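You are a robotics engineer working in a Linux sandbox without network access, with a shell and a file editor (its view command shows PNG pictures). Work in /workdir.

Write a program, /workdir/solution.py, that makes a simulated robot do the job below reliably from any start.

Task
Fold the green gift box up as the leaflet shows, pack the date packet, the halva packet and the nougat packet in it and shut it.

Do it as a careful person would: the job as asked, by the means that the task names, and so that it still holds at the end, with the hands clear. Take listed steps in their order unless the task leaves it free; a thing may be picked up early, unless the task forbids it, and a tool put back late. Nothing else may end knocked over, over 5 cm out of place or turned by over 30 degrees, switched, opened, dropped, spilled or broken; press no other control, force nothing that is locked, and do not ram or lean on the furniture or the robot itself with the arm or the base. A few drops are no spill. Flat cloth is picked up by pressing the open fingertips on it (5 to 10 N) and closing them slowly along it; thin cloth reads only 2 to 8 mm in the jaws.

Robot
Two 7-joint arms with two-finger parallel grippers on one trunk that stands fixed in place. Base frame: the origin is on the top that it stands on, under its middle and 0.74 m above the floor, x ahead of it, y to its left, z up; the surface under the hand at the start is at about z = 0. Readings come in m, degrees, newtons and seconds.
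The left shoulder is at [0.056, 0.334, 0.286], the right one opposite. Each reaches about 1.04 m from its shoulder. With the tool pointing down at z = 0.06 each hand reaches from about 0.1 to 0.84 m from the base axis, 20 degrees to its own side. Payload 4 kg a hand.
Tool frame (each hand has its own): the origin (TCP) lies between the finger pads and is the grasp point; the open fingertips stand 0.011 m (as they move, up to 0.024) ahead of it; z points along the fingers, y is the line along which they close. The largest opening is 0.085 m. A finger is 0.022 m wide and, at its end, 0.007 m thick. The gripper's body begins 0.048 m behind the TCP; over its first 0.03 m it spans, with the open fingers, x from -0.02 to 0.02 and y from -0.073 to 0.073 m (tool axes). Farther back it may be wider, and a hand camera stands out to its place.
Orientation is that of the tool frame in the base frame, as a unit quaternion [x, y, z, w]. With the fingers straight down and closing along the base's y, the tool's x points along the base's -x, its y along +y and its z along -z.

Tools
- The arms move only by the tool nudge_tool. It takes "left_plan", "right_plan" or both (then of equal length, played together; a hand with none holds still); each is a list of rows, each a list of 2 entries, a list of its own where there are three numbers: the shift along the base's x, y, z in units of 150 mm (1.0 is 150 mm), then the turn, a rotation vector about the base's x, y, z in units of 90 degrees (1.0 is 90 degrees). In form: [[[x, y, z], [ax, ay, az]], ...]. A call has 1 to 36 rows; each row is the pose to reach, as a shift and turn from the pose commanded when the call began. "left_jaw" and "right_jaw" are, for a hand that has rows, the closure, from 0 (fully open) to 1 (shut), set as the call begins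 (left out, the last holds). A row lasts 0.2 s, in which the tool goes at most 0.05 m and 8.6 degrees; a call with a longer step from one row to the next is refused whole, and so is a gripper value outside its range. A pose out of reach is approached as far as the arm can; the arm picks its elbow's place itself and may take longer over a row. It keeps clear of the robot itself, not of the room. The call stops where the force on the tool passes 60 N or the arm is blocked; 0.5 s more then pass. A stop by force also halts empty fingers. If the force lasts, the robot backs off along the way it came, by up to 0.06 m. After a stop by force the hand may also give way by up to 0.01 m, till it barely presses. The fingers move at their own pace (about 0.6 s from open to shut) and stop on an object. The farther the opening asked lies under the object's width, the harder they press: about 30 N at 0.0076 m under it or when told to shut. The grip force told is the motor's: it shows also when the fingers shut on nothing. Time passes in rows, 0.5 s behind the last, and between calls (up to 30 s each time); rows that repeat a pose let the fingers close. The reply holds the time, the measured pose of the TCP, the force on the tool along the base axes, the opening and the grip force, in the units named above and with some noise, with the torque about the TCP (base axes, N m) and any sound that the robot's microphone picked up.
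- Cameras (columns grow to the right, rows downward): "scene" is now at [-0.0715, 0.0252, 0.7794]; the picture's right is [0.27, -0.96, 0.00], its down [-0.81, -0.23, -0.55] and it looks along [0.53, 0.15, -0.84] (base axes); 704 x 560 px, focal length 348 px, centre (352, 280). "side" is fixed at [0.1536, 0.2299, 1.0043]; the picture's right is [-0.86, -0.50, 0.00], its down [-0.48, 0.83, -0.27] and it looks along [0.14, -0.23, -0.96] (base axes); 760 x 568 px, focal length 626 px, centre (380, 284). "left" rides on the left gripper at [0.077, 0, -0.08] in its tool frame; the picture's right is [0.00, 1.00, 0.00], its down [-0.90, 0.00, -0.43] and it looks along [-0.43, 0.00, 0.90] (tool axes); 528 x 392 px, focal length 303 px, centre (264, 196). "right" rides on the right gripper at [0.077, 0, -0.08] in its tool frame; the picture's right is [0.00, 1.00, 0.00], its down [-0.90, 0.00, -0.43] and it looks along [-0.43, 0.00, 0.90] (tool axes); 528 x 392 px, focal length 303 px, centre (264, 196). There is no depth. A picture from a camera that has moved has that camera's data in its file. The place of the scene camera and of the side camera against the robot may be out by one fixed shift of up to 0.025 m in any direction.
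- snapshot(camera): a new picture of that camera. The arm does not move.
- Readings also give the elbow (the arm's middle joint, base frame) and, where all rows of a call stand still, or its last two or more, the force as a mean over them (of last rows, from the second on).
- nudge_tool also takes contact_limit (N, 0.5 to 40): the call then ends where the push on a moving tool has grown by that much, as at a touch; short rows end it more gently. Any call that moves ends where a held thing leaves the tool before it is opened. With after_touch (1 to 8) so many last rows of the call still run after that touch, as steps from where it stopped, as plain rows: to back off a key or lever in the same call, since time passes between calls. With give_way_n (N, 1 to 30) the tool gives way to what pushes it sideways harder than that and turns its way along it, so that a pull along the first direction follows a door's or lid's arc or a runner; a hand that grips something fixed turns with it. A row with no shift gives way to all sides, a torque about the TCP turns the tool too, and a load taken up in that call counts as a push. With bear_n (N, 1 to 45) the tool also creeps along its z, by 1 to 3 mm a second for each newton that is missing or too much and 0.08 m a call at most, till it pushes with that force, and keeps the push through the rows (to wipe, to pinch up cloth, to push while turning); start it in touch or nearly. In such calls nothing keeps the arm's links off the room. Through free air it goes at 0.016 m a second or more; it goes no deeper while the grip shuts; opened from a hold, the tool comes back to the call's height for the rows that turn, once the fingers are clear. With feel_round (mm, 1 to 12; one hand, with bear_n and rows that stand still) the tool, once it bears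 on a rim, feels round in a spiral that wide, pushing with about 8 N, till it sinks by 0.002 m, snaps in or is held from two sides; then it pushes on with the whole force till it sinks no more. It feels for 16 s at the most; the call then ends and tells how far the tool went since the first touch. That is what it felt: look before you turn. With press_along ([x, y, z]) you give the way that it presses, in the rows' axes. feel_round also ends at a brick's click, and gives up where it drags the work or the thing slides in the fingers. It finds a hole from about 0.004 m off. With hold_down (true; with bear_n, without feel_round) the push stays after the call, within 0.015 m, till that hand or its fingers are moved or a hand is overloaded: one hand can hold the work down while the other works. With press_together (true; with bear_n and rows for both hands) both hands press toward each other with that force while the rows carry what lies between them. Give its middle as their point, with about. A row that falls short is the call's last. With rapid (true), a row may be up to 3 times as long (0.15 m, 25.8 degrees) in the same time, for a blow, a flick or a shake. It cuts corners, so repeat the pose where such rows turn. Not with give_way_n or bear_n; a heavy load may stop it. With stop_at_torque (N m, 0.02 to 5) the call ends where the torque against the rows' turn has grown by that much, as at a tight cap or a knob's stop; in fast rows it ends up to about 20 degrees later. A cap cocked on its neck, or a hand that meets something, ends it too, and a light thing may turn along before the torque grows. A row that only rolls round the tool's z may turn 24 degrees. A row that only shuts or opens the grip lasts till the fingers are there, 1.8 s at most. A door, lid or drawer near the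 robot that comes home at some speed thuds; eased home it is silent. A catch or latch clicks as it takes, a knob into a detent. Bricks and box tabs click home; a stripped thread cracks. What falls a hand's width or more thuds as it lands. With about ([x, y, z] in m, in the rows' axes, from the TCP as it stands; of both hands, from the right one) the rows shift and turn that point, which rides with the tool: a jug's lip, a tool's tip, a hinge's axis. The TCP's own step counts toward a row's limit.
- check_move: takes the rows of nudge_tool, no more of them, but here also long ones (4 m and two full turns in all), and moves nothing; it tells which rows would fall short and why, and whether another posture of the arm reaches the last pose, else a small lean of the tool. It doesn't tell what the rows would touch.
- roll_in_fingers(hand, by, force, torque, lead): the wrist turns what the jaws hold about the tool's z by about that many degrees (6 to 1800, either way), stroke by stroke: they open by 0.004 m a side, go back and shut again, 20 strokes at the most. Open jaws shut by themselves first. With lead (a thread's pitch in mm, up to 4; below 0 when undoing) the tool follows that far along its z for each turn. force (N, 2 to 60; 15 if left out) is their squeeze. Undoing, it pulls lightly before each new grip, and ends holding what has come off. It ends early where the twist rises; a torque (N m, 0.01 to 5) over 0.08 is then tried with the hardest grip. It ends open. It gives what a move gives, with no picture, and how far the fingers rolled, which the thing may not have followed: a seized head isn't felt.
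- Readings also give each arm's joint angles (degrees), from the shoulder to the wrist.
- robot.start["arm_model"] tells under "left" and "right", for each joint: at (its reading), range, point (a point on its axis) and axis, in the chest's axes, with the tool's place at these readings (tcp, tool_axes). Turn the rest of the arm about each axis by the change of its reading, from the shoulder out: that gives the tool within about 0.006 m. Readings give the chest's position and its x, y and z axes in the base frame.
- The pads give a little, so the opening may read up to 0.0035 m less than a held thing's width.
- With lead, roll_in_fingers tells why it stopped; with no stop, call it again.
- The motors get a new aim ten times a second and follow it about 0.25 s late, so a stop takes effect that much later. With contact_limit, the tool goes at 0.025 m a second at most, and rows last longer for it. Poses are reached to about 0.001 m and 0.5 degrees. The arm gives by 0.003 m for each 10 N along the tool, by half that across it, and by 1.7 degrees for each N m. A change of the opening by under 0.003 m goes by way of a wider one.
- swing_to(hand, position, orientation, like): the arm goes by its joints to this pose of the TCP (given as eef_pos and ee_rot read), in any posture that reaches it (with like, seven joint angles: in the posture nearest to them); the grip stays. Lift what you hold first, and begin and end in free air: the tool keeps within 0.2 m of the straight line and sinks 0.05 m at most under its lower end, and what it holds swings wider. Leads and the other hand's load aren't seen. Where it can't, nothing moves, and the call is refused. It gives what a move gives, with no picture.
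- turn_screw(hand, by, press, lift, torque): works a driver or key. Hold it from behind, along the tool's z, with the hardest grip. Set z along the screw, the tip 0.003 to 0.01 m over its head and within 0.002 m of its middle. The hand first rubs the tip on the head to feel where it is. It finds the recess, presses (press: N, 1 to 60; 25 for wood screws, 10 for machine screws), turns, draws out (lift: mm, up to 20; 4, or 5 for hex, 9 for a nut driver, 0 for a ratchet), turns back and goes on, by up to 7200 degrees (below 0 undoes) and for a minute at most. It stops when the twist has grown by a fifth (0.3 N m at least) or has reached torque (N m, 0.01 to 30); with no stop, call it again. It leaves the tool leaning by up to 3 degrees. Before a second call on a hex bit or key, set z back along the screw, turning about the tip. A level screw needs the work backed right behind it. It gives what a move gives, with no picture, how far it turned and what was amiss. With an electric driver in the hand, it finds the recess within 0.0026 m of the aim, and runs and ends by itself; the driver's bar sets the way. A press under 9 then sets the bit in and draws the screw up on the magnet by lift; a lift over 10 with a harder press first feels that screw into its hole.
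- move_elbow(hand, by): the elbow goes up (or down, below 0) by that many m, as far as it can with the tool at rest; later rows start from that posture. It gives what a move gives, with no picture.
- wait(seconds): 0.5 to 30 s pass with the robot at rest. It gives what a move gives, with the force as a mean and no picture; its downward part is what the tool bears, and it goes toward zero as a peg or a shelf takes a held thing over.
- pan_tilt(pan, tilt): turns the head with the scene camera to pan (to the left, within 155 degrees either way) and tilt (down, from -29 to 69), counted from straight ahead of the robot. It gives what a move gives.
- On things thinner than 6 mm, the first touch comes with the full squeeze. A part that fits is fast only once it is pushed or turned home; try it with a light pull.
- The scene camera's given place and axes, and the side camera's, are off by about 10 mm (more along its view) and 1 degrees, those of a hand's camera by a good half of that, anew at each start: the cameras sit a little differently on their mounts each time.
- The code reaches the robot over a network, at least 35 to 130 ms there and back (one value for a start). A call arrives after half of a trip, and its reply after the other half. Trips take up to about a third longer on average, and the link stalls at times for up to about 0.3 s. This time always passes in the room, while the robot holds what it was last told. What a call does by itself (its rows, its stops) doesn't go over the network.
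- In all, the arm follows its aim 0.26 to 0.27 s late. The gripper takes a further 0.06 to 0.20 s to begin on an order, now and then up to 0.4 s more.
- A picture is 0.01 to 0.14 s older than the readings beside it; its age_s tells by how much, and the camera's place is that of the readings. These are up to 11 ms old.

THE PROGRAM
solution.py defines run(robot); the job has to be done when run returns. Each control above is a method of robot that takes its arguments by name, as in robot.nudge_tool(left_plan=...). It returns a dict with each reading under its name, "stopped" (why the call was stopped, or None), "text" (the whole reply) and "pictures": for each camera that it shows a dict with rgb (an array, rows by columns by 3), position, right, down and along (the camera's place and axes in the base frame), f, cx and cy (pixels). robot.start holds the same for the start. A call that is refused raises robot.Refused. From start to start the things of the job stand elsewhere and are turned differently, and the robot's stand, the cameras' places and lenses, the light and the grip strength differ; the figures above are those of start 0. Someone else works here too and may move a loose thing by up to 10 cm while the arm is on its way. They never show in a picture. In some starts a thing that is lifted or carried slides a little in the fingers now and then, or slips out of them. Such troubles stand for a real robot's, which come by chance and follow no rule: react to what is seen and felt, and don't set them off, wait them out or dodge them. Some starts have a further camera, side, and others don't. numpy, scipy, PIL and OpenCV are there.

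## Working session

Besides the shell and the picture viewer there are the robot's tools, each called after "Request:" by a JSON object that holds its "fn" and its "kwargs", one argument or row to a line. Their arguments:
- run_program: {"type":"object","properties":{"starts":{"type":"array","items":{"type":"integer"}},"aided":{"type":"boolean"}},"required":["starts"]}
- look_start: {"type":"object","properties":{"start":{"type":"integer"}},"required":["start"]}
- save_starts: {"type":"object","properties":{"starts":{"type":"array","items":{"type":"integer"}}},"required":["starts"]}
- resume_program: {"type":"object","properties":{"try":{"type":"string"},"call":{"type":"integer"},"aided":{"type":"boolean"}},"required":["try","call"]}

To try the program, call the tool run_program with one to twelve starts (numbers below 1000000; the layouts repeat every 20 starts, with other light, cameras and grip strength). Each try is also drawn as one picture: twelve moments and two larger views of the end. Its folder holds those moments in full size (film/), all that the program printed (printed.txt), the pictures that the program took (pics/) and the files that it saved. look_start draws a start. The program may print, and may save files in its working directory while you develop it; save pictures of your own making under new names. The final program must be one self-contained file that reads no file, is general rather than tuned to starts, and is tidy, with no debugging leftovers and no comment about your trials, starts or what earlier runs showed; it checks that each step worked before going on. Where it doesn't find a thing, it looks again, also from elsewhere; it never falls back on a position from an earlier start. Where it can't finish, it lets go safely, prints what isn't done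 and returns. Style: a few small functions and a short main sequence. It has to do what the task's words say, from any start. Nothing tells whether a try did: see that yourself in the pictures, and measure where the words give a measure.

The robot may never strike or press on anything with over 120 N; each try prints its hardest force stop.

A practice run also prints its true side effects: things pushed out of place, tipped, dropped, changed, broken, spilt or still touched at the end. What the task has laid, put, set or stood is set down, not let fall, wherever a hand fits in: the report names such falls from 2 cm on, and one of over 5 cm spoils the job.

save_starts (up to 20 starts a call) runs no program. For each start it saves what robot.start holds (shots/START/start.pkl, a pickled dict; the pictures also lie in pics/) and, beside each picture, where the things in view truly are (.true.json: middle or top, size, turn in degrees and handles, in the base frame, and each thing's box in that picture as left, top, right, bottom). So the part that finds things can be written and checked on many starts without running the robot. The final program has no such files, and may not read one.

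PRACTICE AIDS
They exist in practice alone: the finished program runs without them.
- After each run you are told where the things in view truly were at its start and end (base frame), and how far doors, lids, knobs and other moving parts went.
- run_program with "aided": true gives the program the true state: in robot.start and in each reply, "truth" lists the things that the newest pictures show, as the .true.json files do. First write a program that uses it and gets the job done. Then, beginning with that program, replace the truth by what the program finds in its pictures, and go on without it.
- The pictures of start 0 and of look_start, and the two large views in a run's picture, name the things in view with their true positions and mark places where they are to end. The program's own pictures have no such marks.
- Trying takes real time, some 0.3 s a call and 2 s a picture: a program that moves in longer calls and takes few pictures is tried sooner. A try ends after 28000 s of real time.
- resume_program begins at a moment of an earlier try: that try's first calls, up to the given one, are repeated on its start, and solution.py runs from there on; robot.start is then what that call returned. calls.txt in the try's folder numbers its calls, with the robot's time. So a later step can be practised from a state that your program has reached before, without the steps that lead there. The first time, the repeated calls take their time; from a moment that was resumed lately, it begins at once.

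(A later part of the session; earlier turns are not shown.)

View /workdir/v/m0.png

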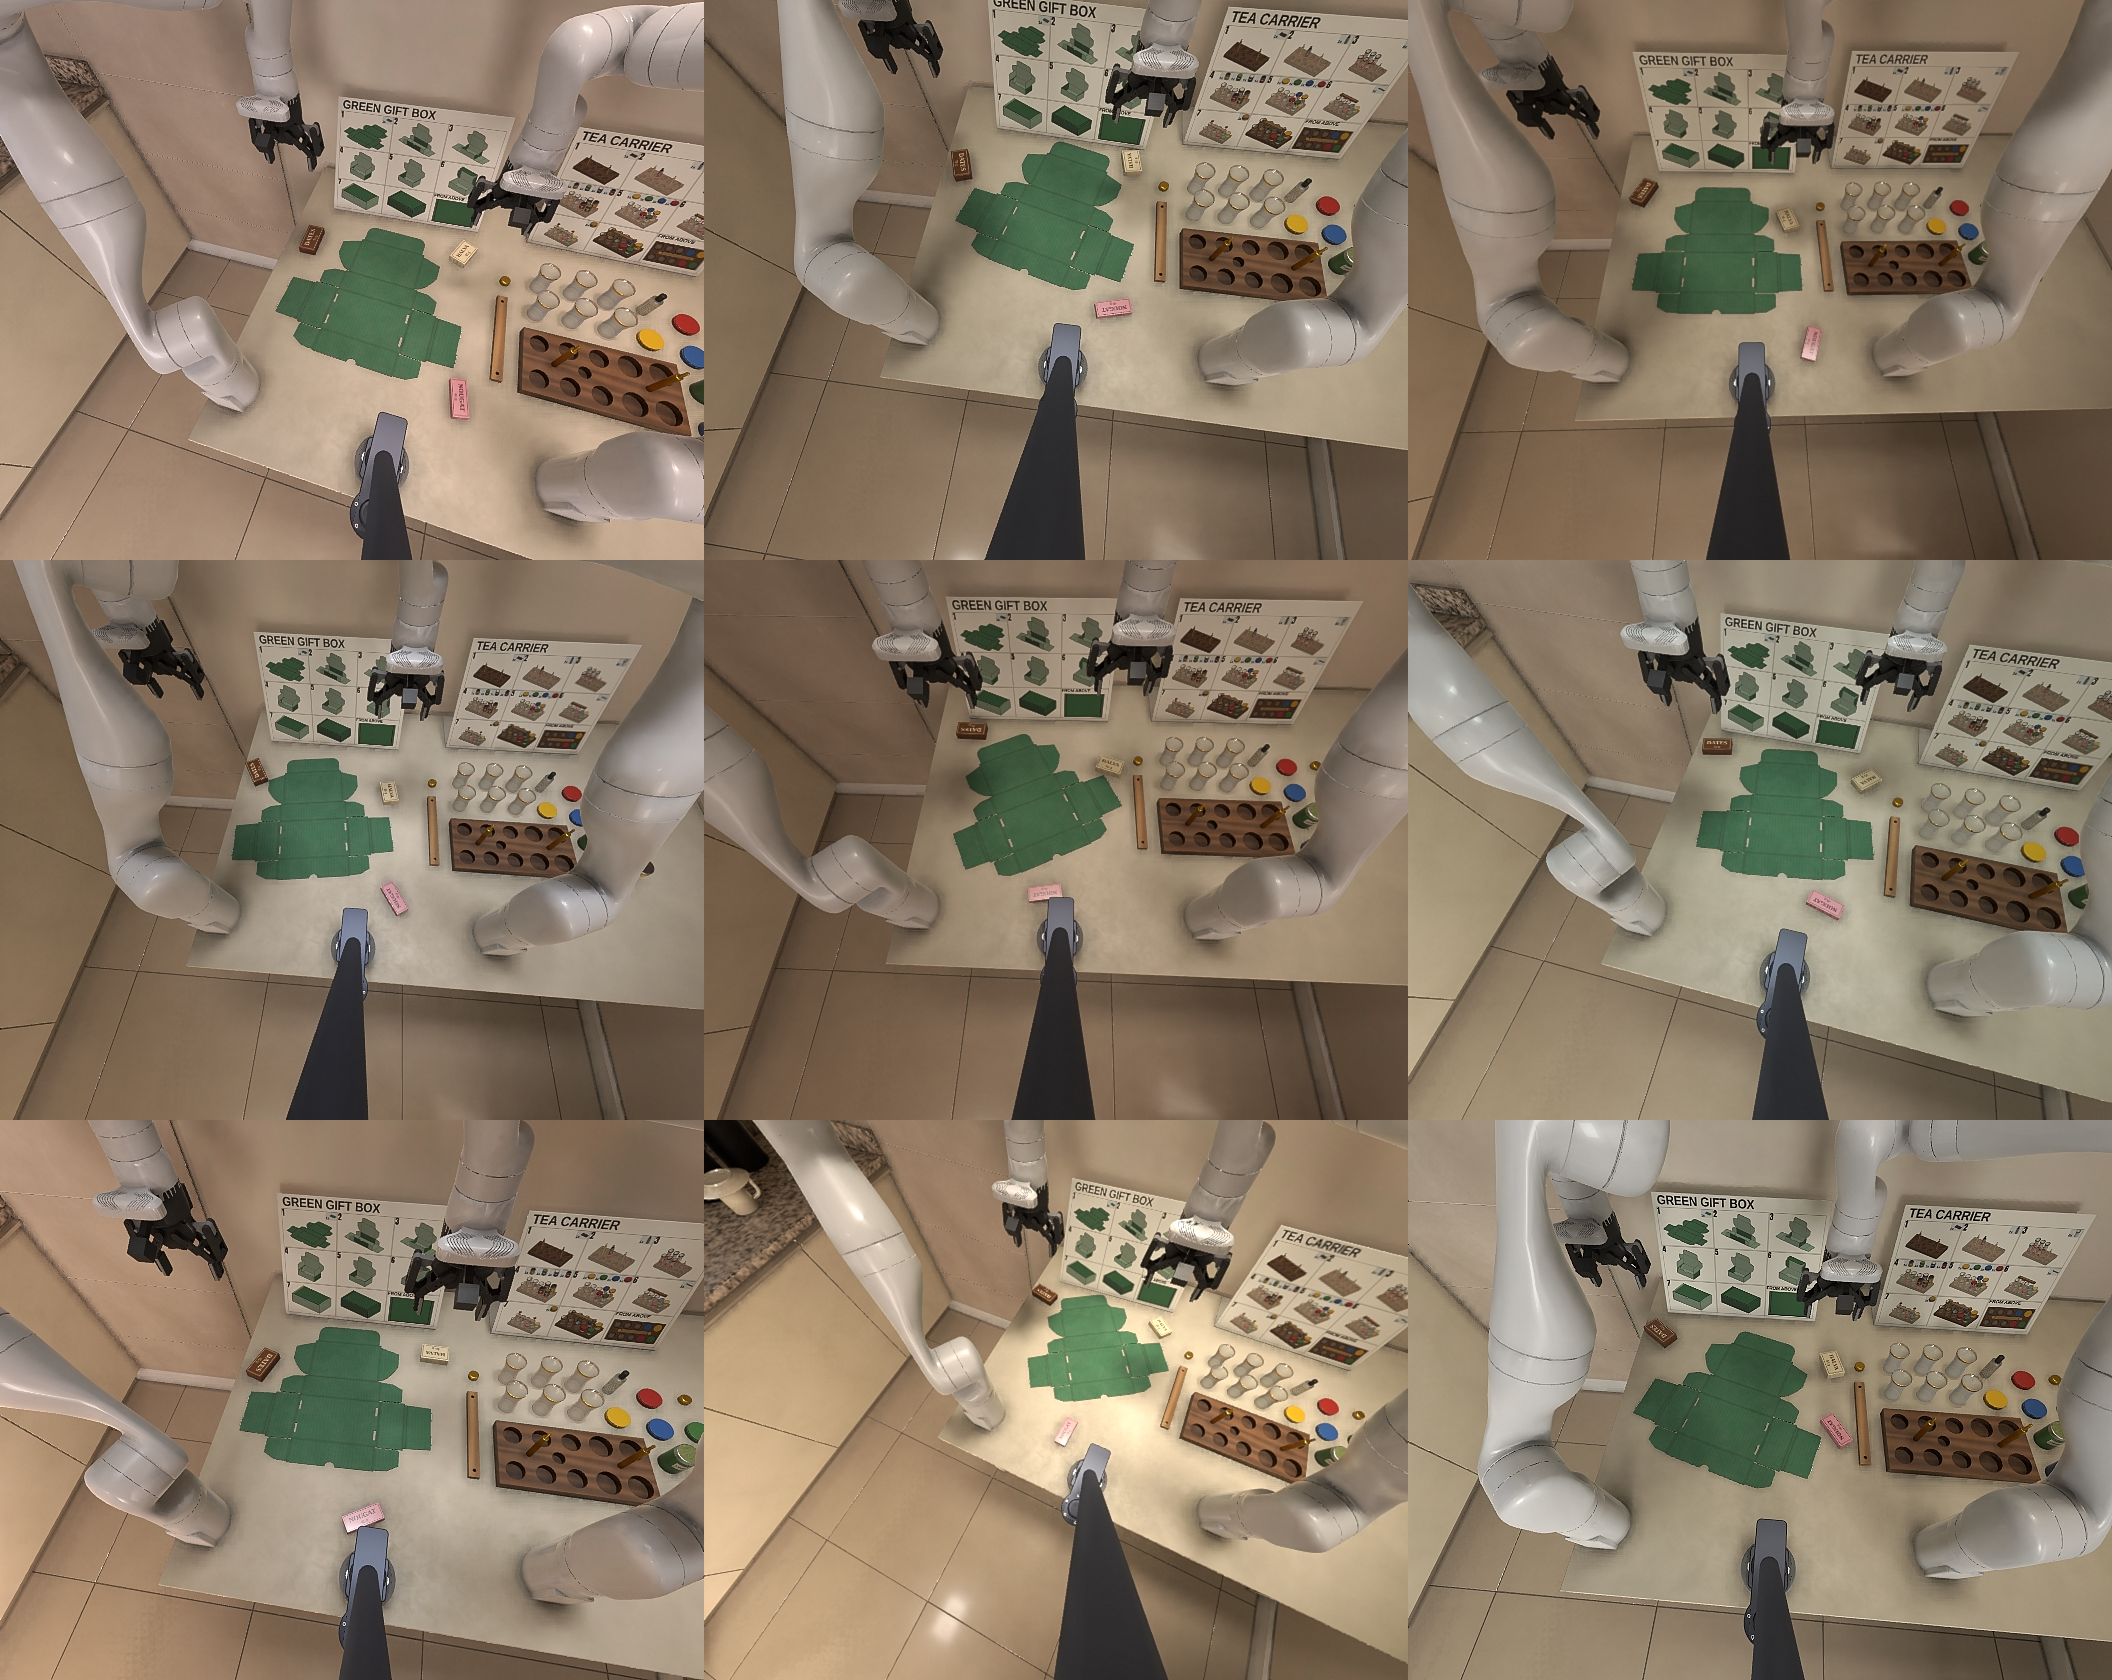

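View /workdir/v/m1.png

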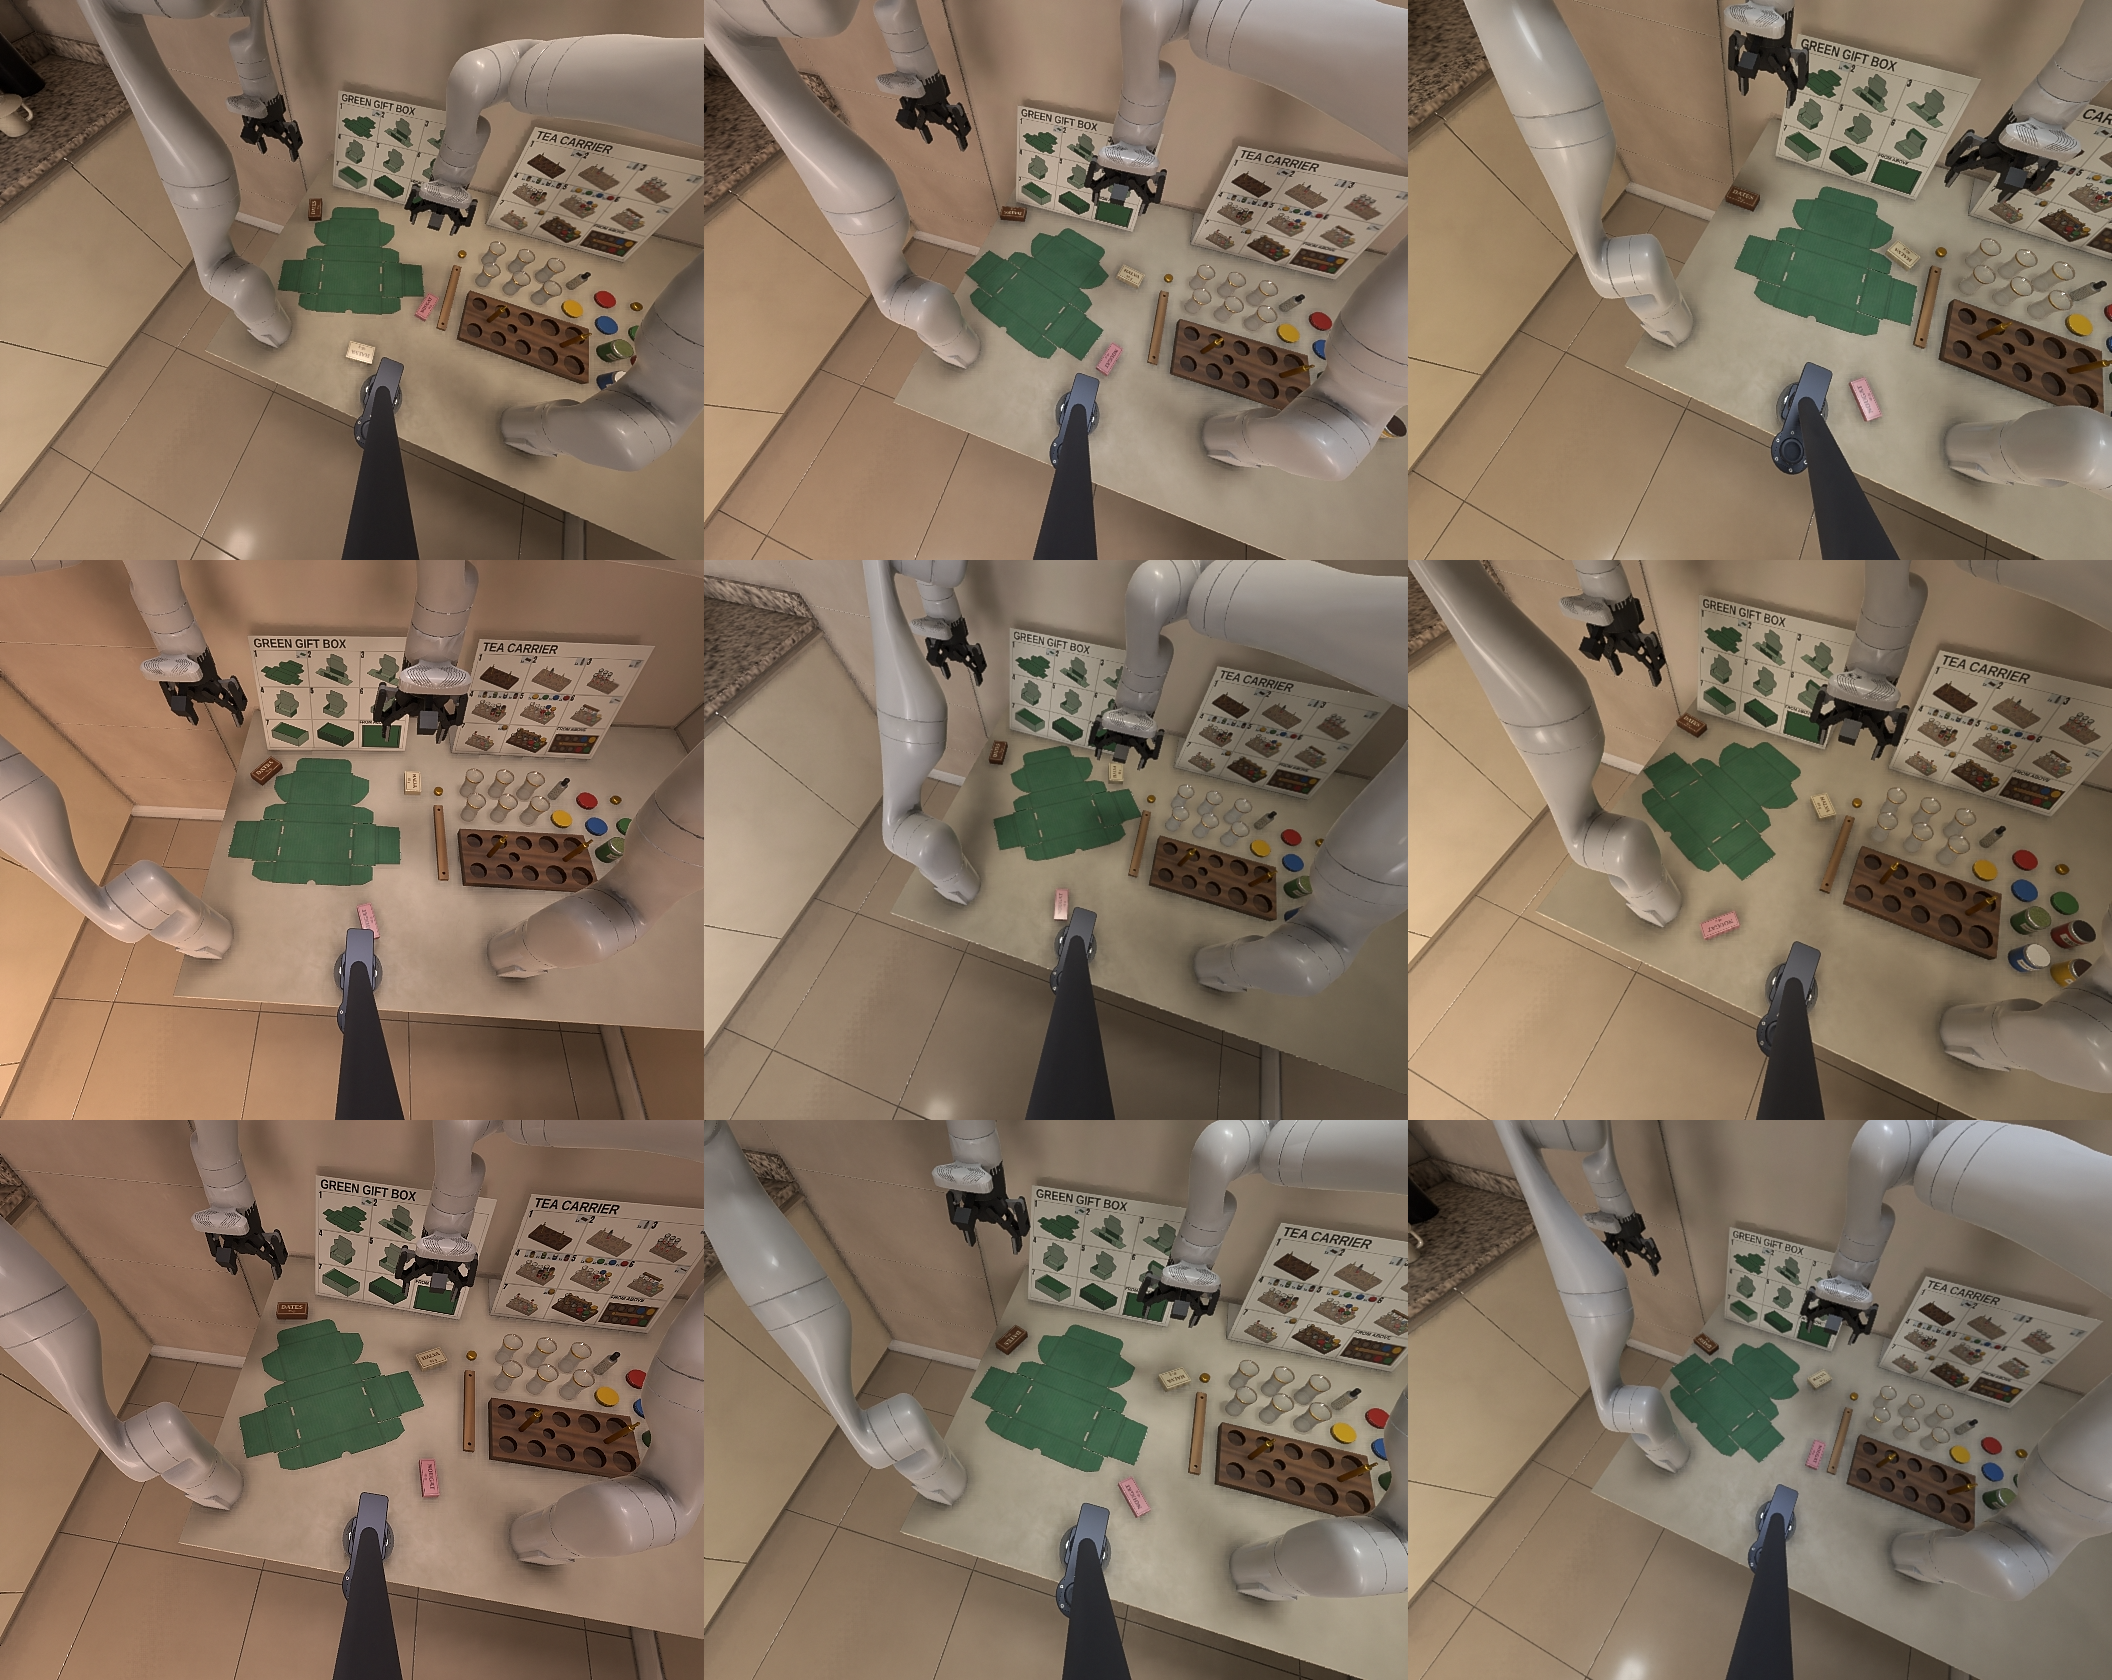

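```bash
cd /workdir; python3 -c "
import json,glob,pickle
for i in range(20):
    T={}
    for f in glob.glob(f'shots/{i}/pics/*.true.json'):
        for t in json.load(open(f))['things']: T[t['name']]=t
    s=pickle.load(open(f'shots/{i}/start.pkl','rb'))
    print(i, list(s['pictures']), s['left_eef_pos'], s['right_eef_pos'], s['head pan, tilt'], s['chest position'])
    for n in ['green gift box','green gift box inside','date packet','halva packet','nougat packet']:
        t=T.get(n)
        print('   ',n, t and (t.get('centre') or t.get('top')), t and t['size'], t and t['yaw'])
    print('   ', [ (n,t.get('centre')) for n,t in T.items() if 'green' not in n and 'packet' not in n])
    print('   ', [ n[15:] for n,t in T.items() if 'green' in n])
"
```

```text
0 ['scene', 'right', 'left', 'side'] [0.4729, 0.3278, 0.2798] [0.4453, -0.1151, 0.2489] [15.9, 56.9] [-0.0002, -0.0001, 0.2857]
    green gift box [0.296, 0.107, 0.002] [0.196, 0.118, 0.003] -93.0
    green gift box inside [0.3, 0.107, 0.003] [0.152, 0.091] -93.0
    date packet [0.484, 0.315, 0.011] [0.085, 0.045, 0.022] 0.0
    halva packet [0.55, -0.092, 0.01] [0.07, 0.045, 0.02] -25.0
    nougat packet [0.166, -0.127, 0.01] [0.08, 0.034, 0.02] -169.0
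    [('brass thumb nut', [0.495, -0.205, 0.007]), ('tea glass', [0.5, -0.285, 0.038]), ('wooden handle bar', [0.335, -0.2, 0.007])]
    ['', 'inside', 'right lid wing', 'right back ear', 'right inner wall', 'right wall top', 'left lid wing', 'right outer wall', 'left back ear']
1 ['scene', 'right', 'left', 'side'] [0.5494, 0.3886, 0.2377] [0.4505, -0.0926, 0.2567] [6.6, 68.8] [-0.0002, -0.0, 0.286]
    green gift box [0.323, 0.088, 0.002] [0.196, 0.118, 0.003] -105.0
    green gift box inside [0.327, 0.087, 0.003] [0.152, 0.091] -105.0
    date packet [0.493, 0.333, 0.011] [0.085, 0.045, 0.022] -161.0
    halva packet [0.557, -0.116, 0.01] [0.07, 0.045, 0.02] 10.0
    nougat packet [0.146, -0.096, 0.01] [0.08, 0.034, 0.02] 105.0
    [('brass thumb nut', [0.495, -0.205, 0.007]), ('tea glass', [0.5, -0.285, 0.038]), ('wooden handle bar', [0.335, -0.2, 0.007])]
    ['', 'inside', 'right lid wing', 'right back ear', 'lid', 'back wall', 'tuck flap', 'right outer wall', 'right wall top']
2 ['scene', 'right', 'left', 'side'] [0.4826, 0.3703, 0.2735] [0.4494, -0.0971, 0.2358] [-2.2, 63.1] [0.0001, -0.0, 0.2858]
    green gift box [0.288, 0.086, 0.002] [0.196, 0.118, 0.003] -91.0
    green gift box inside [0.292, 0.086, 0.003] [0.152, 0.091] -91.0
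    date packet [0.547, 0.312, 0.011] [0.085, 0.045, 0.022] 156.0
    halva packet [0.446, -0.104, 0.01] [0.07, 0.045, 0.02] -162.0
    nougat packet [0.091, -0.141, 0.01] [0.08, 0.034, 0.02] 163.0
    [('brass thumb nut', [0.495, -0.205, 0.007]), ('tea glass', [0.5, -0.285, 0.038]), ('wooden handle bar', [0.335, -0.2, 0.007])]
    ['', 'inside', 'right lid wing', 'right back ear', 'right inner wall', 'right wall top', 'right outer wall', 'lid', 'back wall']
3 ['scene', 'right', 'left', 'side'] [0.4745, 0.4221, 0.3014] [0.4546, -0.0697, 0.2939] [4.5, 64.0] [0.0001, 0.0001, 0.2858]
    green gift box [0.285, 0.133, 0.002] [0.196, 0.118, 0.003] -82.0
    green gift box inside [0.289, 0.134, 0.003] [0.152, 0.091] -82.0
    date packet [0.495, 0.336, 0.011] [0.085, 0.045, 0.022] 30.0
    halva packet [0.447, -0.074, 0.01] [0.07, 0.045, 0.02] -169.0
    nougat packet [0.128, -0.094, 0.01] [0.08, 0.034, 0.02] 32.0
    [('brass thumb nut', [0.495, -0.205, 0.007]), ('tea glass', [0.5, -0.285, 0.038]), ('wooden handle bar', [0.335, -0.2, 0.007]), ('box leaflet', [0.7, 0.107, 0.143])]
    ['', 'inside', 'right back ear', 'right lid wing', 'right inner wall', 'right wall top', 'right outer wall', 'left lid wing']
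4 ['scene', 'right', 'left', 'side'] [0.3994, 0.2282, 0.3005] [0.4473, -0.1071, 0.2954] [1.4, 66.2] [0.0001, -0.0001, 0.2859]
    green gift box [0.302, 0.065, 0.002] [0.196, 0.118, 0.003] -64.0
    green gift box inside [0.306, 0.067, 0.003] [0.152, 0.091] -64.0
    date packet [0.583, 0.28, 0.011] [0.085, 0.045, 0.022] 89.0
    halva packet [0.471, -0.124, 0.01] [0.07, 0.045, 0.02] -109.0
    nougat packet [0.104, 0.039, 0.01] [0.08, 0.034, 0.02] 99.0
    [('brass thumb nut', [0.495, -0.205, 0.007]), ('tea glass', [0.5, -0.285, 0.038]), ('wooden handle bar', [0.335, -0.2, 0.007])]
    ['', 'inside', 'left lid wing', 'right inner wall', 'right wall top', 'left back ear', 'right back ear', 'right outer wall', 'lid']
5 ['scene', 'right', 'left', 'side'] [0.3752, 0.2655, 0.3359] [0.5352, -0.0921, 0.2741] [13.3, 63.2] [0.0002, -0.0003, 0.2856]
    green gift box [0.334, 0.067, 0.002] [0.196, 0.118, 0.003] -81.0
    green gift box inside [0.338, 0.068, 0.003] [0.152, 0.091] -81.0
    date packet [0.571, 0.318, 0.011] [0.085, 0.045, 0.022] -78.0
    halva packet [0.543, -0.116, 0.01] [0.07, 0.045, 0.02] 134.0
    nougat packet [0.171, -0.059, 0.01] [0.08, 0.034, 0.02] 75.0
    [('brass thumb nut', [0.495, -0.205, 0.007]), ('tea glass', [0.42, -0.28, 0.038]), ('box leaflet', [0.717, 0.12, 0.143])]
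    ['', 'inside', 'right lid wing', 'right back ear', 'right inner wall', 'right wall top', 'right outer wall', 'lid', 'tuck flap']
6 ['scene', 'right', 'left', 'side'] [0.4034, 0.3644, 0.3376] [0.3686, -0.0749, 0.3405] [8.1, 58.6] [-0.0002, -0.0, 0.2859]
    green gift box [0.326, 0.113, 0.002] [0.196, 0.118, 0.003] -88.0
    green gift box inside [0.33, 0.113, 0.003] [0.152, 0.091] -88.0
    date packet [0.452, 0.323, 0.011] [0.085, 0.045, 0.022] 161.0
    halva packet [0.545, -0.107, 0.01] [0.07, 0.045, 0.02] 88.0
    nougat packet [0.109, 0.021, 0.01] [0.08, 0.034, 0.02] -61.0
    [('wooden handle bar', [0.335, -0.2, 0.007]), ('tea glass', [0.42, -0.28, 0.038])]
    ['', 'inside', 'right inner wall', 'right wall top', 'right outer wall', 'right back ear', 'left inner wall', 'left wall top', 'left back ear', 'right front ear', 'left outer wall']
7 ['scene', 'right', 'left', 'side'] [0.4271, 0.3365, 0.285] [0.3761, -0.0027, 0.3325] [24.7, 67.1] [-0.0001, 0.0001, 0.2858]
    green gift box [0.347, 0.102, 0.002] [0.196, 0.118, 0.003] -58.0
    green gift box inside [0.35, 0.104, 0.003] [0.152, 0.091] -58.0
    date packet [0.532, 0.375, 0.011] [0.085, 0.045, 0.022] 76.0
    halva packet [0.56, -0.041, 0.01] [0.07, 0.045, 0.02] -131.0
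    nougat packet [0.099, 0.102, 0.01] [0.08, 0.034, 0.02] -4.0
    []
    ['', 'inside', 'left lid wing', 'left back ear', 'lid', 'tuck flap', 'right outer wall', 'right front ear', 'right wall top', 'back wall', 'left wall top', 'right inner wall', 'left outer wall']
8 ['scene', 'right', 'left', 'side'] [0.4967, 0.3485, 0.2401] [0.4507, -0.0908, 0.2357] [4.1, 59.2] [-0.0, 0.0001, 0.2857]
    green gift box [0.302, 0.12, 0.002] [0.196, 0.118, 0.003] -107.0
    green gift box inside [0.306, 0.119, 0.003] [0.152, 0.091] -107.0
    date packet [0.56, 0.331, 0.011] [0.085, 0.045, 0.022] 52.0
    halva packet [0.492, -0.132, 0.01] [0.07, 0.045, 0.02] -163.0
    nougat packet [0.304, -0.137, 0.01] [0.08, 0.034, 0.02] 34.0
    [('brass thumb nut', [0.495, -0.205, 0.007]), ('tea glass', [0.5, -0.285, 0.038]), ('wooden handle bar', [0.335, -0.2, 0.007])]
    ['', 'inside', 'right lid wing', 'right back ear', 'left inner wall', 'lid', 'left back ear', 'tuck flap', 'left wall top']
9 ['scene', 'right', 'left', 'side'] [0.4351, 0.4517, 0.2715] [0.3758, 0.0143, 0.2361] [20.6, 62.4] [-0.0, -0.0001, 0.2859]
    green gift box [0.291, 0.194, 0.002] [0.196, 0.118, 0.003] -72.0
    green gift box inside [0.295, 0.196, 0.003] [0.152, 0.091] -72.0
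    date packet [0.494, 0.411, 0.011] [0.085, 0.045, 0.022] 22.0
    halva packet [0.083, 0.083, 0.01] [0.07, 0.045, 0.02] 96.0
    nougat packet [0.276, -0.046, 0.01] [0.08, 0.034, 0.02] -14.0
    [('wooden handle bar', [0.335, -0.1, 0.007]), ('tea glass', [0.5, -0.185, 0.038]), ('brass thumb nut', [0.495, -0.105, 0.007])]
    ['', 'inside', 'right inner wall', 'right wall top', 'right outer wall', 'right back ear', 'right front ear', 'left lid wing', 'right lid wing']
10 ['scene', 'right', 'left', 'side'] [0.4311, 0.4659, 0.3346] [0.3743, 0.037, 0.3204] [17.7, 61.6] [0.0, 0.0001, 0.2859]
    green gift box [0.25, 0.214, 0.002] [0.196, 0.118, 0.003] -110.0
    green gift box inside [0.254, 0.212, 0.003] [0.152, 0.091] -110.0
    date packet [0.534, 0.384, 0.011] [0.085, 0.045, 0.022] 102.0
    halva packet [0.413, -0.046, 0.01] [0.07, 0.045, 0.02] -104.0
    nougat packet [0.153, -0.043, 0.01] [0.08, 0.034, 0.02] 163.0
    [('brass thumb nut', [0.445, -0.155, 0.007])]
    ['', 'inside', 'right lid wing', 'right back ear', 'lid', 'tuck flap', 'back wall', 'left inner wall', 'right outer wall', 'right wall top', 'right inner wall', 'left wall top']
11 ['scene', 'right', 'left', 'side'] [0.4684, 0.2754, 0.3198] [0.4372, -0.1425, 0.2792] [22.7, 64.2] [0.0, 0.0001, 0.2857]
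    green gift box [0.312, 0.048, 0.002] [0.196, 0.118, 0.003] -87.0
    green gift box inside [0.316, 0.048, 0.003] [0.152, 0.091] -87.0
    date packet [0.45, 0.331, 0.011] [0.085, 0.045, 0.022] -91.0
    halva packet [0.443, -0.114, 0.01] [0.07, 0.045, 0.02] 66.0
    nougat packet [0.071, -0.116, 0.01] [0.08, 0.034, 0.02] 41.0
    [('tea glass', [0.422, -0.36, 0.038]), ('brass thumb nut', [0.495, -0.205, 0.007]), ('wooden handle bar', [0.335, -0.2, 0.007])]
    ['', 'inside', 'right back ear', 'right lid wing', 'right inner wall', 'right wall top', 'right outer wall', 'left lid wing']
12 ['scene', 'right', 'left', 'side'] [0.4407, 0.3181, 0.2818] [0.3689, -0.0739, 0.3337] [2.8, 62.1] [-0.0001, 0.0002, 0.2857]
    green gift box [0.315, 0.125, 0.002] [0.196, 0.118, 0.003] -89.0
    green gift box inside [0.319, 0.125, 0.003] [0.152, 0.091] -89.0
    date packet [0.535, 0.292, 0.011] [0.085, 0.045, 0.022] -35.0
    halva packet [0.517, -0.131, 0.01] [0.07, 0.045, 0.02] -180.0
    nougat packet [0.112, -0.018, 0.01] [0.08, 0.034, 0.02] 16.0
    []
    ['', 'inside', 'left back ear', 'left lid wing', 'left inner wall', 'left wall top', 'left outer wall', 'right inner wall', 'right wall top', 'back wall', 'lid', 'right back ear', 'right outer wall']
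13 ['scene', 'right', 'left', 'side'] [0.5313, 0.4818, 0.2617] [0.3756, 0.0217, 0.2709] [18.3, 62.9] [-0.0, 0.0002, 0.2859]
    green gift box [0.352, 0.124, 0.002] [0.196, 0.118, 0.003] -57.0
    green gift box inside [0.355, 0.126, 0.003] [0.152, 0.091] -57.0
    date packet [0.519, 0.42, 0.011] [0.085, 0.045, 0.022] 10.0
    halva packet [0.555, 0.023, 0.01] [0.07, 0.045, 0.02] 14.0
    nougat packet [0.09, 0.062, 0.01] [0.08, 0.034, 0.02] 14.0
    [('wooden handle bar', [0.335, -0.1, 0.007]), ('tea glass', [0.42, -0.18, 0.038]), ('brass thumb nut', [0.495, -0.105, 0.007])]
    ['', 'inside', 'right outer wall', 'right front ear', 'right wall top', 'right inner wall', 'front wall', 'right back ear', 'back wall', 'left lid wing']
14 ['scene', 'right', 'left', 'side'] [0.4049, 0.5066, 0.3005] [0.3727, 0.0524, 0.3096] [21.5, 61.8] [-0.0002, -0.0001, 0.2859]
    green gift box [0.325, 0.358, 0.002] [0.196, 0.118, 0.003] -116.0
    green gift box inside [0.329, 0.356, 0.003] [0.152, 0.091] -116.0
    date packet [0.579, 0.53, 0.011] [0.085, 0.045, 0.022] -105.0
    halva packet [0.445, 0.074, 0.01] [0.07, 0.045, 0.02] -142.0
    nougat packet [0.064, 0.185, 0.01] [0.08, 0.034, 0.02] 134.0
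    [('tea glass', [0.5, -0.085, 0.038]), ('wooden handle bar', [0.335, 0.0, 0.007]), ('brass thumb nut', [0.495, -0.005, 0.007])]
    ['', 'inside', 'left wall top', 'left inner wall', 'left outer wall', 'left back ear', 'left front ear', 'right lid wing', 'right back ear']
15 ['scene', 'right', 'left', 'side'] [0.4496, 0.3062, 0.2585] [0.4567, -0.0536, 0.247] [7.8, 61.9] [-0.0001, -0.0, 0.2859]
    green gift box [0.278, 0.127, 0.002] [0.196, 0.118, 0.003] -63.0
    green gift box inside [0.281, 0.128, 0.003] [0.152, 0.091] -63.0
    date packet [0.567, 0.296, 0.011] [0.085, 0.045, 0.022] -81.0
    halva packet [0.463, -0.099, 0.01] [0.07, 0.045, 0.02] -60.0
    nougat packet [0.149, -0.113, 0.01] [0.08, 0.034, 0.02] -170.0
    [('brass thumb nut', [0.495, -0.205, 0.007]), ('box leaflet', [0.701, 0.033, 0.143])]
    ['', 'inside', 'right inner wall', 'left lid wing', 'right wall top', 'tuck flap', 'right back ear', 'lid', 'right outer wall', 'right lid wing', 'left back ear']
16 ['scene', 'right', 'left', 'side'] [0.4487, 0.3075, 0.3399] [0.4563, -0.0568, 0.2321] [15.6, 59.9] [0.0001, -0.0, 0.286]
    green gift box [0.297, 0.141, 0.002] [0.196, 0.118, 0.003] -99.0
    green gift box inside [0.301, 0.14, 0.003] [0.152, 0.091] -99.0
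    date packet [0.477, 0.322, 0.011] [0.085, 0.045, 0.022] 157.0
    halva packet [0.465, -0.127, 0.01] [0.07, 0.045, 0.02] 126.0
    nougat packet [0.137, -0.078, 0.01] [0.08, 0.034, 0.02] 40.0
    [('brass thumb nut', [0.495, -0.205, 0.007]), ('wooden handle bar', [0.335, -0.2, 0.007]), ('tea glass', [0.42, -0.28, 0.038])]
    ['', 'inside', 'right lid wing', 'right back ear', 'lid', 'tuck flap', 'right wall top', 'right inner wall', 'right outer wall', 'back wall']
17 ['scene', 'right', 'left', 'side'] [0.4563, 0.5983, 0.2588] [0.3751, 0.0302, 0.3114] [21.4, 61.6] [-0.0001, -0.0001, 0.286]
    green gift box [0.266, 0.274, 0.002] [0.196, 0.118, 0.003] -114.0
    green gift box inside [0.27, 0.272, 0.003] [0.152, 0.091] -114.0
    date packet [0.45, 0.43, 0.011] [0.085, 0.045, 0.022] 69.0
    halva packet [0.461, 0.016, 0.01] [0.07, 0.045, 0.02] -36.0
    nougat packet [0.211, -0.045, 0.01] [0.08, 0.034, 0.02] 178.0
    [('brass thumb nut', [0.445, -0.105, 0.007]), ('wooden handle bar', [0.285, -0.1, 0.007]), ('tea glass', [0.45, -0.185, 0.038])]
    ['', 'inside', 'left inner wall', 'right lid wing', 'right back ear', 'left wall top', 'left outer wall', 'lid', 'tuck flap']
18 ['scene', 'right', 'left', 'side'] [0.4714, 0.3769, 0.2335] [0.3761, -0.0001, 0.2391] [17.5, 59.0] [0.0, -0.0001, 0.2858]
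    green gift box [0.262, 0.147, 0.002] [0.196, 0.118, 0.003] -62.0
    green gift box inside [0.266, 0.149, 0.003] [0.152, 0.091] -62.0
    date packet [0.489, 0.378, 0.011] [0.085, 0.045, 0.022] 0.0
    halva packet [0.485, -0.01, 0.01] [0.07, 0.045, 0.02] -5.0
    nougat packet [0.45, -0.085, 0.01] [0.08, 0.034, 0.02] -12.0
    [('wooden handle bar', [0.335, -0.15, 0.007]), ('brass thumb nut', [0.495, -0.155, 0.007])]
    ['', 'inside', 'right inner wall', 'right wall top', 'right outer wall', 'right back ear', 'tuck flap', 'left lid wing', 'right front ear', 'lid', 'right lid wing']
19 ['scene', 'right', 'left', 'side'] [0.4071, 0.2138, 0.3171] [0.4416, -0.129, 0.2906] [-3.1, 62.5] [-0.0001, -0.0, 0.2857]
    green gift box [0.325, 0.076, 0.002] [0.196, 0.118, 0.003] -101.0
    green gift box inside [0.329, 0.075, 0.003] [0.152, 0.091] -101.0
    date packet [0.524, 0.32, 0.011] [0.085, 0.045, 0.022] 23.0
    halva packet [0.538, -0.119, 0.01] [0.07, 0.045, 0.02] -51.0
    nougat packet [0.098, -0.124, 0.01] [0.08, 0.034, 0.02] 121.0
    [('tea glass', [0.5, -0.285, 0.038]), ('brass thumb nut', [0.495, -0.205, 0.007]), ('wooden handle bar', [0.335, -0.2, 0.007])]
    ['', 'inside', 'right lid wing', 'right back ear', 'left back ear', 'left wall top', 'left outer wall', 'left inner wall', 'right inner wall']
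```

```bash
mkdir -p /workdir/dev; cd /workdir/dev; cat > lib0.py <<'EOF'
import numpy as np, cv2, pickle
from scipy.spatial.transform import Rotation as Rot
from PIL import Image
np.set_printoptions(precision=4, suppress=True, linewidth=160)
HANDS=('left','right')
DOWN=Rot.from_quat([0,1,0,0])
def rx(a): return Rot.from_euler('x',a,degrees=True)
def ry(a): return Rot.from_euler('y',a,degrees=True)
def rz(a): return Rot.from_euler('z',a,degrees=True)
class Arms:
    def __init__(s,robot):
        s.r=robot; s.last=robot.start; s.cmd={}
        for h in HANDS: s.sync(h)
    def sync(s,h): s.cmd[h]=s.pose(h)
    def pose(s,h): return np.array(s.last[h+'_eef_pos']),Rot.from_quat(s.last[h+'_ee_rot'])
    def force(s,h): return np.array(s.last[h+'_ft_force'])
    def move(s,left=None,right=None,jaw={},step=0.045,turn=8.0,**kw):
        ways={h:(w if isinstance(w,list) else [w]) for h,w in (('left',left),('right',right)) if w is not None}
        n=max(len(w) for w in ways.values())
        rows={h:[] for h in ways}; cur={h:s.cmd[h] for h in ways}
        for i in range(n):
            nxt={h:w[min(i,len(w)-1)] for h,w in ways.items()}
            k=max(max(np.linalg.norm(np.array(nxt[h][0])-cur[h][0])/step,np.degrees((nxt[h][1]*cur[h][1].inv()).magnitude())/turn) for h in ways)
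            k=max(1,int(np.ceil(k)))
            for h in ways:
                p0,r0=cur[h]; p1,r1=np.array(nxt[h][0],float),nxt[h][1]; rv=(r1*r0.inv()).as_rotvec()
                rows[h]+=[(p0+(p1-p0)*j/k,Rot.from_rotvec(rv*j/k)*r0) for j in range(1,k+1)]
                cur[h]=(p1,r1)
        N=len(next(iter(rows.values())))
        for a in range(0,N,36):
            args=dict(kw)
            for h in ways:
                p0,r0=s.cmd[h]
                args[h+'_plan']=[[((p-p0)/0.15).tolist(),((r*r0.inv()).as_rotvec()/(np.pi/2)).tolist()] for p,r in rows[h][a:a+36]]
                if h in jaw: args[h+'_jaw']=jaw[h]
            s.last=s.r.nudge_tool(**args)
            for h in ways: s.cmd[h]=rows[h][a:a+36][-1]
            if s.last['stopped']:
                print('STOP',s.last['stopped'])
                for h in ways: s.sync(h)
                return False
        return True
    def snap(s,cam,name=None):
        r=s.r.snapshot(camera=cam); p=r['pictures'][cam]
        if name: pickle.dump({'pic':p,'truth':r.get('truth')},open(name+'.pkl','wb'))
        return p
EOF
cat > e1.py <<'EOF'
def run(robot):
    A=Arms(robot)
    A.move(left=([0.35,0.42,0.3],DOWN))
    print(A.last['text']); print(A.last.keys(), list(A.last['pictures']))
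    A.move(right=([0.50,0.10,0.25],ry(-45)*DOWN))
    A.snap('right','leaf0')
    for i,(y,z) in enumerate([(0.17,0.27),(0.03,0.27),(0.03,0.19),(0.17,0.19)]):
        A.move(right=([0.61,y,z-0.02],ry(-45)*DOWN))
        A.snap('right','leaf%d'%(i+1))
    A.move(right=([0.40,0.1,0.25],ry(25)*DOWN))
    A.move(right=([0.33,0.1,0.25],ry(25)*DOWN))
    A.snap('right','top0')
    for i,(x,y) in enumerate([(0.22,0.0),(0.22,0.22),(0.40,0.22),(0.40,0.0)]):
        A.move(right=([x,y,0.08],ry(25)*DOWN))
        A.snap('right','top%d'%(i+1))
    A.move(right=([0.33,0.0,0.25],DOWN))
    print(A.last['text'])
EOF
cat lib0.py e1.py > ../solution.py
```

```text
(no output)
```

Request:
{"fn": "run_program", "kwargs": {
  "starts": [0],
  "aided": true
}}

```text
start 0: the program ran to its end; ended at 26 s after 23 calls; force stops 0; side effects: none; picture: runs/002_start0/film.png
truly, at the start (base frame, m): green gift box middle [0.296, 0.107, 0.002], turned -93.0 degrees; date packet middle [0.484, 0.315, 0.011], turned 0.0 degrees; green gift box inside top [0.3, 0.107, 0.003], turned -93.0 degrees; halva packet middle [0.55, -0.092, 0.01], turned -25.0 degrees; nougat packet middle [0.166, -0.127, 0.01], turned -169.0 degrees; brass thumb nut middle [0.495, -0.205, 0.007], turned 0.0 degrees; green gift box right lid wing middle [0.466, -0.01, 0.002], turned to 0.0 degrees (shut 90.0, open 0.0); tea glass middle [0.42, -0.28, 0.038], turned 0.0 degrees; green gift box right back ear middle [0.376, -0.018, 0.002], turned to 0.0 degrees (shut 90.0, open 0.0); wooden handle bar middle [0.335, -0.2, 0.007], turned 0.0 degrees; tea glass middle [0.5, -0.285, 0.038], turned 0.0 degrees; green gift box right inner wall middle [0.286, -0.084, 0.002], turned to 0.0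 degrees (shut 90.0, open 0.0); green gift box right wall top middle [0.287, -0.053, 0.002], turned to 0.0 degrees (shut 90.0, open 0.0); green gift box left lid wing middle [0.477, 0.206, 0.002], turned to 0.0 degrees (shut 90.0, open 0.0); green gift box right outer wall middle [0.289, -0.02, 0.002], turned to -0.0 degrees (shut 90.0, open 0.0); green gift box left back ear middle [0.388, 0.223, 0.002], turned to 0.0 degrees (shut 90.0, open 0.0)
truly, at the end (base frame, m): green gift box middle [0.296, 0.107, 0.002], turned -93.0 degrees; date packet middle [0.484, 0.315, 0.011], turned 0.0 degrees; green gift box inside top [0.3, 0.107, 0.003], turned -93.0 degrees; halva packet middle [0.55, -0.092, 0.01], turned -25.0 degrees; nougat packet middle [0.166, -0.127, 0.01], turned -169.0 degrees; green gift box right outer wall middle [0.289, -0.02, 0.002], turned to -0.0 degrees (shut 90.0, open 0.0); green gift box right back ear middle [0.376, -0.018, 0.002], turned to 0.0 degrees (shut 90.0, open 0.0); green gift box right wall top middle [0.287, -0.053, 0.002], turned to 0.0 degrees (shut 90.0, open 0.0); green gift box right inner wall middle [0.286, -0.084, 0.002], turned to 0.0 degrees (shut 90.0, open 0.0); green gift box back wall middle [0.384, 0.103, 0.002], turned to -0.0 degrees (shut 90.0, open 0.0); green gift box right front ear middle [0.203, -0.009, 0.002], turned to -0.0 degrees (shut 90.0, open 0.0); green gift box right lid wing middle [0.466, -0.01, 0.002], turned to 0.0 degrees (shut 90.0, open 0.0); green gift box front wall middle [0.208, 0.111, 0.002], turned to 0.0 degrees (shut 90.0, open 0.0); green gift box lid middle [0.47, 0.098, 0.002], turned to -0.0 degrees (shut 90.0, open 0.0); wooden handle bar middle [0.335, -0.2, 0.007],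 turned 0.0 degrees; green gift box left inner wall middle [0.305, 0.298, 0.002], turned to 0.0 degrees (shut 90.0, open 0.0)
truly, parts that move: green gift box right lid wing turns from 90 (shut) to 0 (open) degrees: 0 at the start, 0 to 0 on the way, 0 at the end; green gift box right back ear turns from 90 (shut) to 0 (open) degrees: 0 at the start, 0 to 0 on the way, 0 at the end; green gift box right inner wall turns from 90 (shut) to 0 (open) degrees: 0 at the start, 0 to 0 on the way, 0 at the end; green gift box right wall top turns from 90 (shut) to 0 (open) degrees: 0 at the start, 0 to 0 on the way, 0 at the end; green gift box left lid wing turns from 90 (shut) to 0 (open) degrees: 0 at the start, 0 to 0 on the way, 0 at the end; green gift box right outer wall turns from 90 (shut) to 0 (open) degrees: -0 at the start, -0 to -0 on the way, -0 at the end; green gift box left back ear turns from 90 (shut) to 0 (open) degrees: 0 at the start, 0 to 0 on the way, 0 at the end; green gift box left inner wall turns from 90 (shut) to 0 (open) degrees: 0 at the start, 0 to 0 on the way, 0 at the end
time: 1.5
left_eef_pos: [0.3486, 0.4205, 0.2993]
left_ee_rot: [0.0, 1.0, 0.0, 0.002]
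left_ft_force: [0.1, -0.1, -0.2]
left_wrist_torque: [-0.02, -0.01, 0.03]
left_opening: 0.085
left_gripper_force: 0.1
left_joint angles: [-88.8, 26.3, -98.3, 106.3, 26.5, 78.7, 164.2]
left_elbow: [0.0508, 0.5115, 0.6668]
right_eef_pos: [0.4453, -0.1152, 0.2487]
right_ee_rot: [0.0, 1.0, 0.0, 0.0]
right_ft_force: [-0.9, 0.0, -0.4]
right_wrist_torque: [0.03, -0.02, 0.02]
right_opening: 0.0852
right_gripper_force: 0.0
right_joint angles: [8.0, 24.1, -30.5, 90.7, 12.8, 68.7, 139.0]
right_elbow: [0.2292, -0.3126, 0.6713]
left joints allow a turn about the tool's z of: [60.0, -360.0]
chest position: [-0.0002, -0.0001, 0.2857]
chest axes: [[1.0, 0.0001, 0.0], [-0.0001, 1.0, 0.0], [0.0, 0.0, 1.0]]
head pan, tilt: [15.9, 56.9]
dict_keys(['stopped', 'text', 'time', 'left_eef_pos', 'left_ee_rot', 'left_ft_force', 'left_wrist_torque', 'left_opening', 'left_gripper_force', 'left_joint angles', 'left_elbow', 'right_eef_pos', 'right_ee_rot', 'right_ft_force', 'right_wrist_torque', 'right_opening', 'right_gripper_force', 'right_joint angles', 'right_elbow', "left joints allow a turn about the tool's z of", 'chest position', 'chest axes', 'head pan, tilt', 'truth', 'pictures']) []
time: 26.3
left_eef_pos: [0.349, 0.4205, 0.2992]
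left_ee_rot: [0.0, 1.0, 0.0, 0.001]
left_ft_force: [-0.1, -0.3, -0.3]
left_wrist_torque: [0.04, 0.01, 0.02]
left_opening: 0.085
left_gripper_force: 0.0
left_joint angles: [-88.2, 26.3, -97.8, 106.1, 26.6, 79.0, 164.0]
left_elbow: [0.0541, 0.5106, 0.6663]
right_eef_pos: [0.3292, -0.0005, 0.2503]
right_ee_rot: [0.0, 1.0, 0.001, 0.001]
right_ft_force: [-0.4, 0.6, -0.5]
right_wrist_torque: [0.01, 0.01, 0.0]
right_opening: 0.0852
right_gripper_force: 0.1
right_joint angles: [25.5, 22.8, -35.5, 93.5, 14.1, 68.0, 115.8]
right_elbow: [0.2091, -0.2671, 0.6734]
right joints allow a turn about the tool's z of: [360.0, -110.0]
chest position: [-0.0002, -0.0001, 0.2857]
chest axes: [[1.0, 0.0, 0.0], [0.0, 1.0, 0.0], [0.0, 0.0, 1.0]]
head pan, tilt: [15.9, 56.9]
```

```bash
cd /workdir; ls -R runs/002_start0; cat runs/002_start0/calls.txt | cut -c1-200 | head -30; python3 -c "
from PIL import Image
import pickle,glob
W=Image.new('RGB',(528*2*2,392*2*2))
for i,k in enumerate([1,2,4,3]):
    f=glob.glob(f'runs/002_start0/**/leaf{k}.pkl',recursive=True)[0]
    im=Image.fromarray(pickle.load(open(f,'rb'))['pic']['rgb']).rotate(180).resize((1056,784),Image.LANCZOS)
    W.paste(im,(1056*(i%2),784*(i//2)))
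W.save('v/leaf.png')
W=Image.new('RGB',(528*2*2,392*2*2))
for i,k in enumerate([3,4,2,1]):
    f=glob.glob(f'runs/002_start0/**/top{k}.pkl',recursive=True)[0]
    im=Image.fromarray(pickle.load(open(f,'rb'))['pic']['rgb']).rotate(180).resize((1056,784),Image.LANCZOS)
    W.paste(im,(1056*(i%2),784*(i//2)))
W.save('v/top.png')
"
```

```text
runs/002_start0:
calls.txt
film
film.png
leaf0.pkl
leaf1.pkl
leaf2.pkl
leaf3.pkl
leaf4.pkl
pics
printed.txt
solution.py
top0.pkl
top1.pkl
top2.pkl
top3.pkl
top4.pkl

runs/002_start0/film:
00_0s.png
01_0s.png
02_6s.png
03_6s.png
04_13s.png
05_13s.png
06_19s.png
07_19s.png
08_24s.png
09_24s.png
10_26s.png
11_26s.png

runs/002_start0/pics:
000_left.json
000_left.png
000_right.json
000_right.png
000_scene.json
000_scene.png
000_side.json
000_side.png
003_right.json
003_right.png
005_right.json
005_right.png
008_right.json
008_right.png
010_right.json
010_right.png
012_right.json
012_right.png
016_right.json
016_right.png
018_right.json
018_right.png
021_right.json
021_right.png
023_right.json
023_right.png
026_right.json
026_right.png
1 1.5 s nudge_tool
2 3.4 s nudge_tool
3 3.5 s snapshot
4 4.8 s nudge_tool
5 4.9 s snapshot
6 6.3 s nudge_tool
7 6.4 s snapshot
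8 7.5 s nudge_tool
9 7.6 s snapshot
10 9.8 s nudge_tool
11 9.9 s snapshot
12 13.1 s nudge_tool
13 14.2 s nudge_tool
14 14.3 s snapshot
15 16.3 s nudge_tool
16 16.4 s snapshot
17 18.8 s nudge_tool
18 18.9 s snapshot
19 21.4 s nudge_tool
20 21.5 s snapshot
21 24.3 s nudge_tool
22 24.4 s snapshot
23 26.3 s nudge_tool
```

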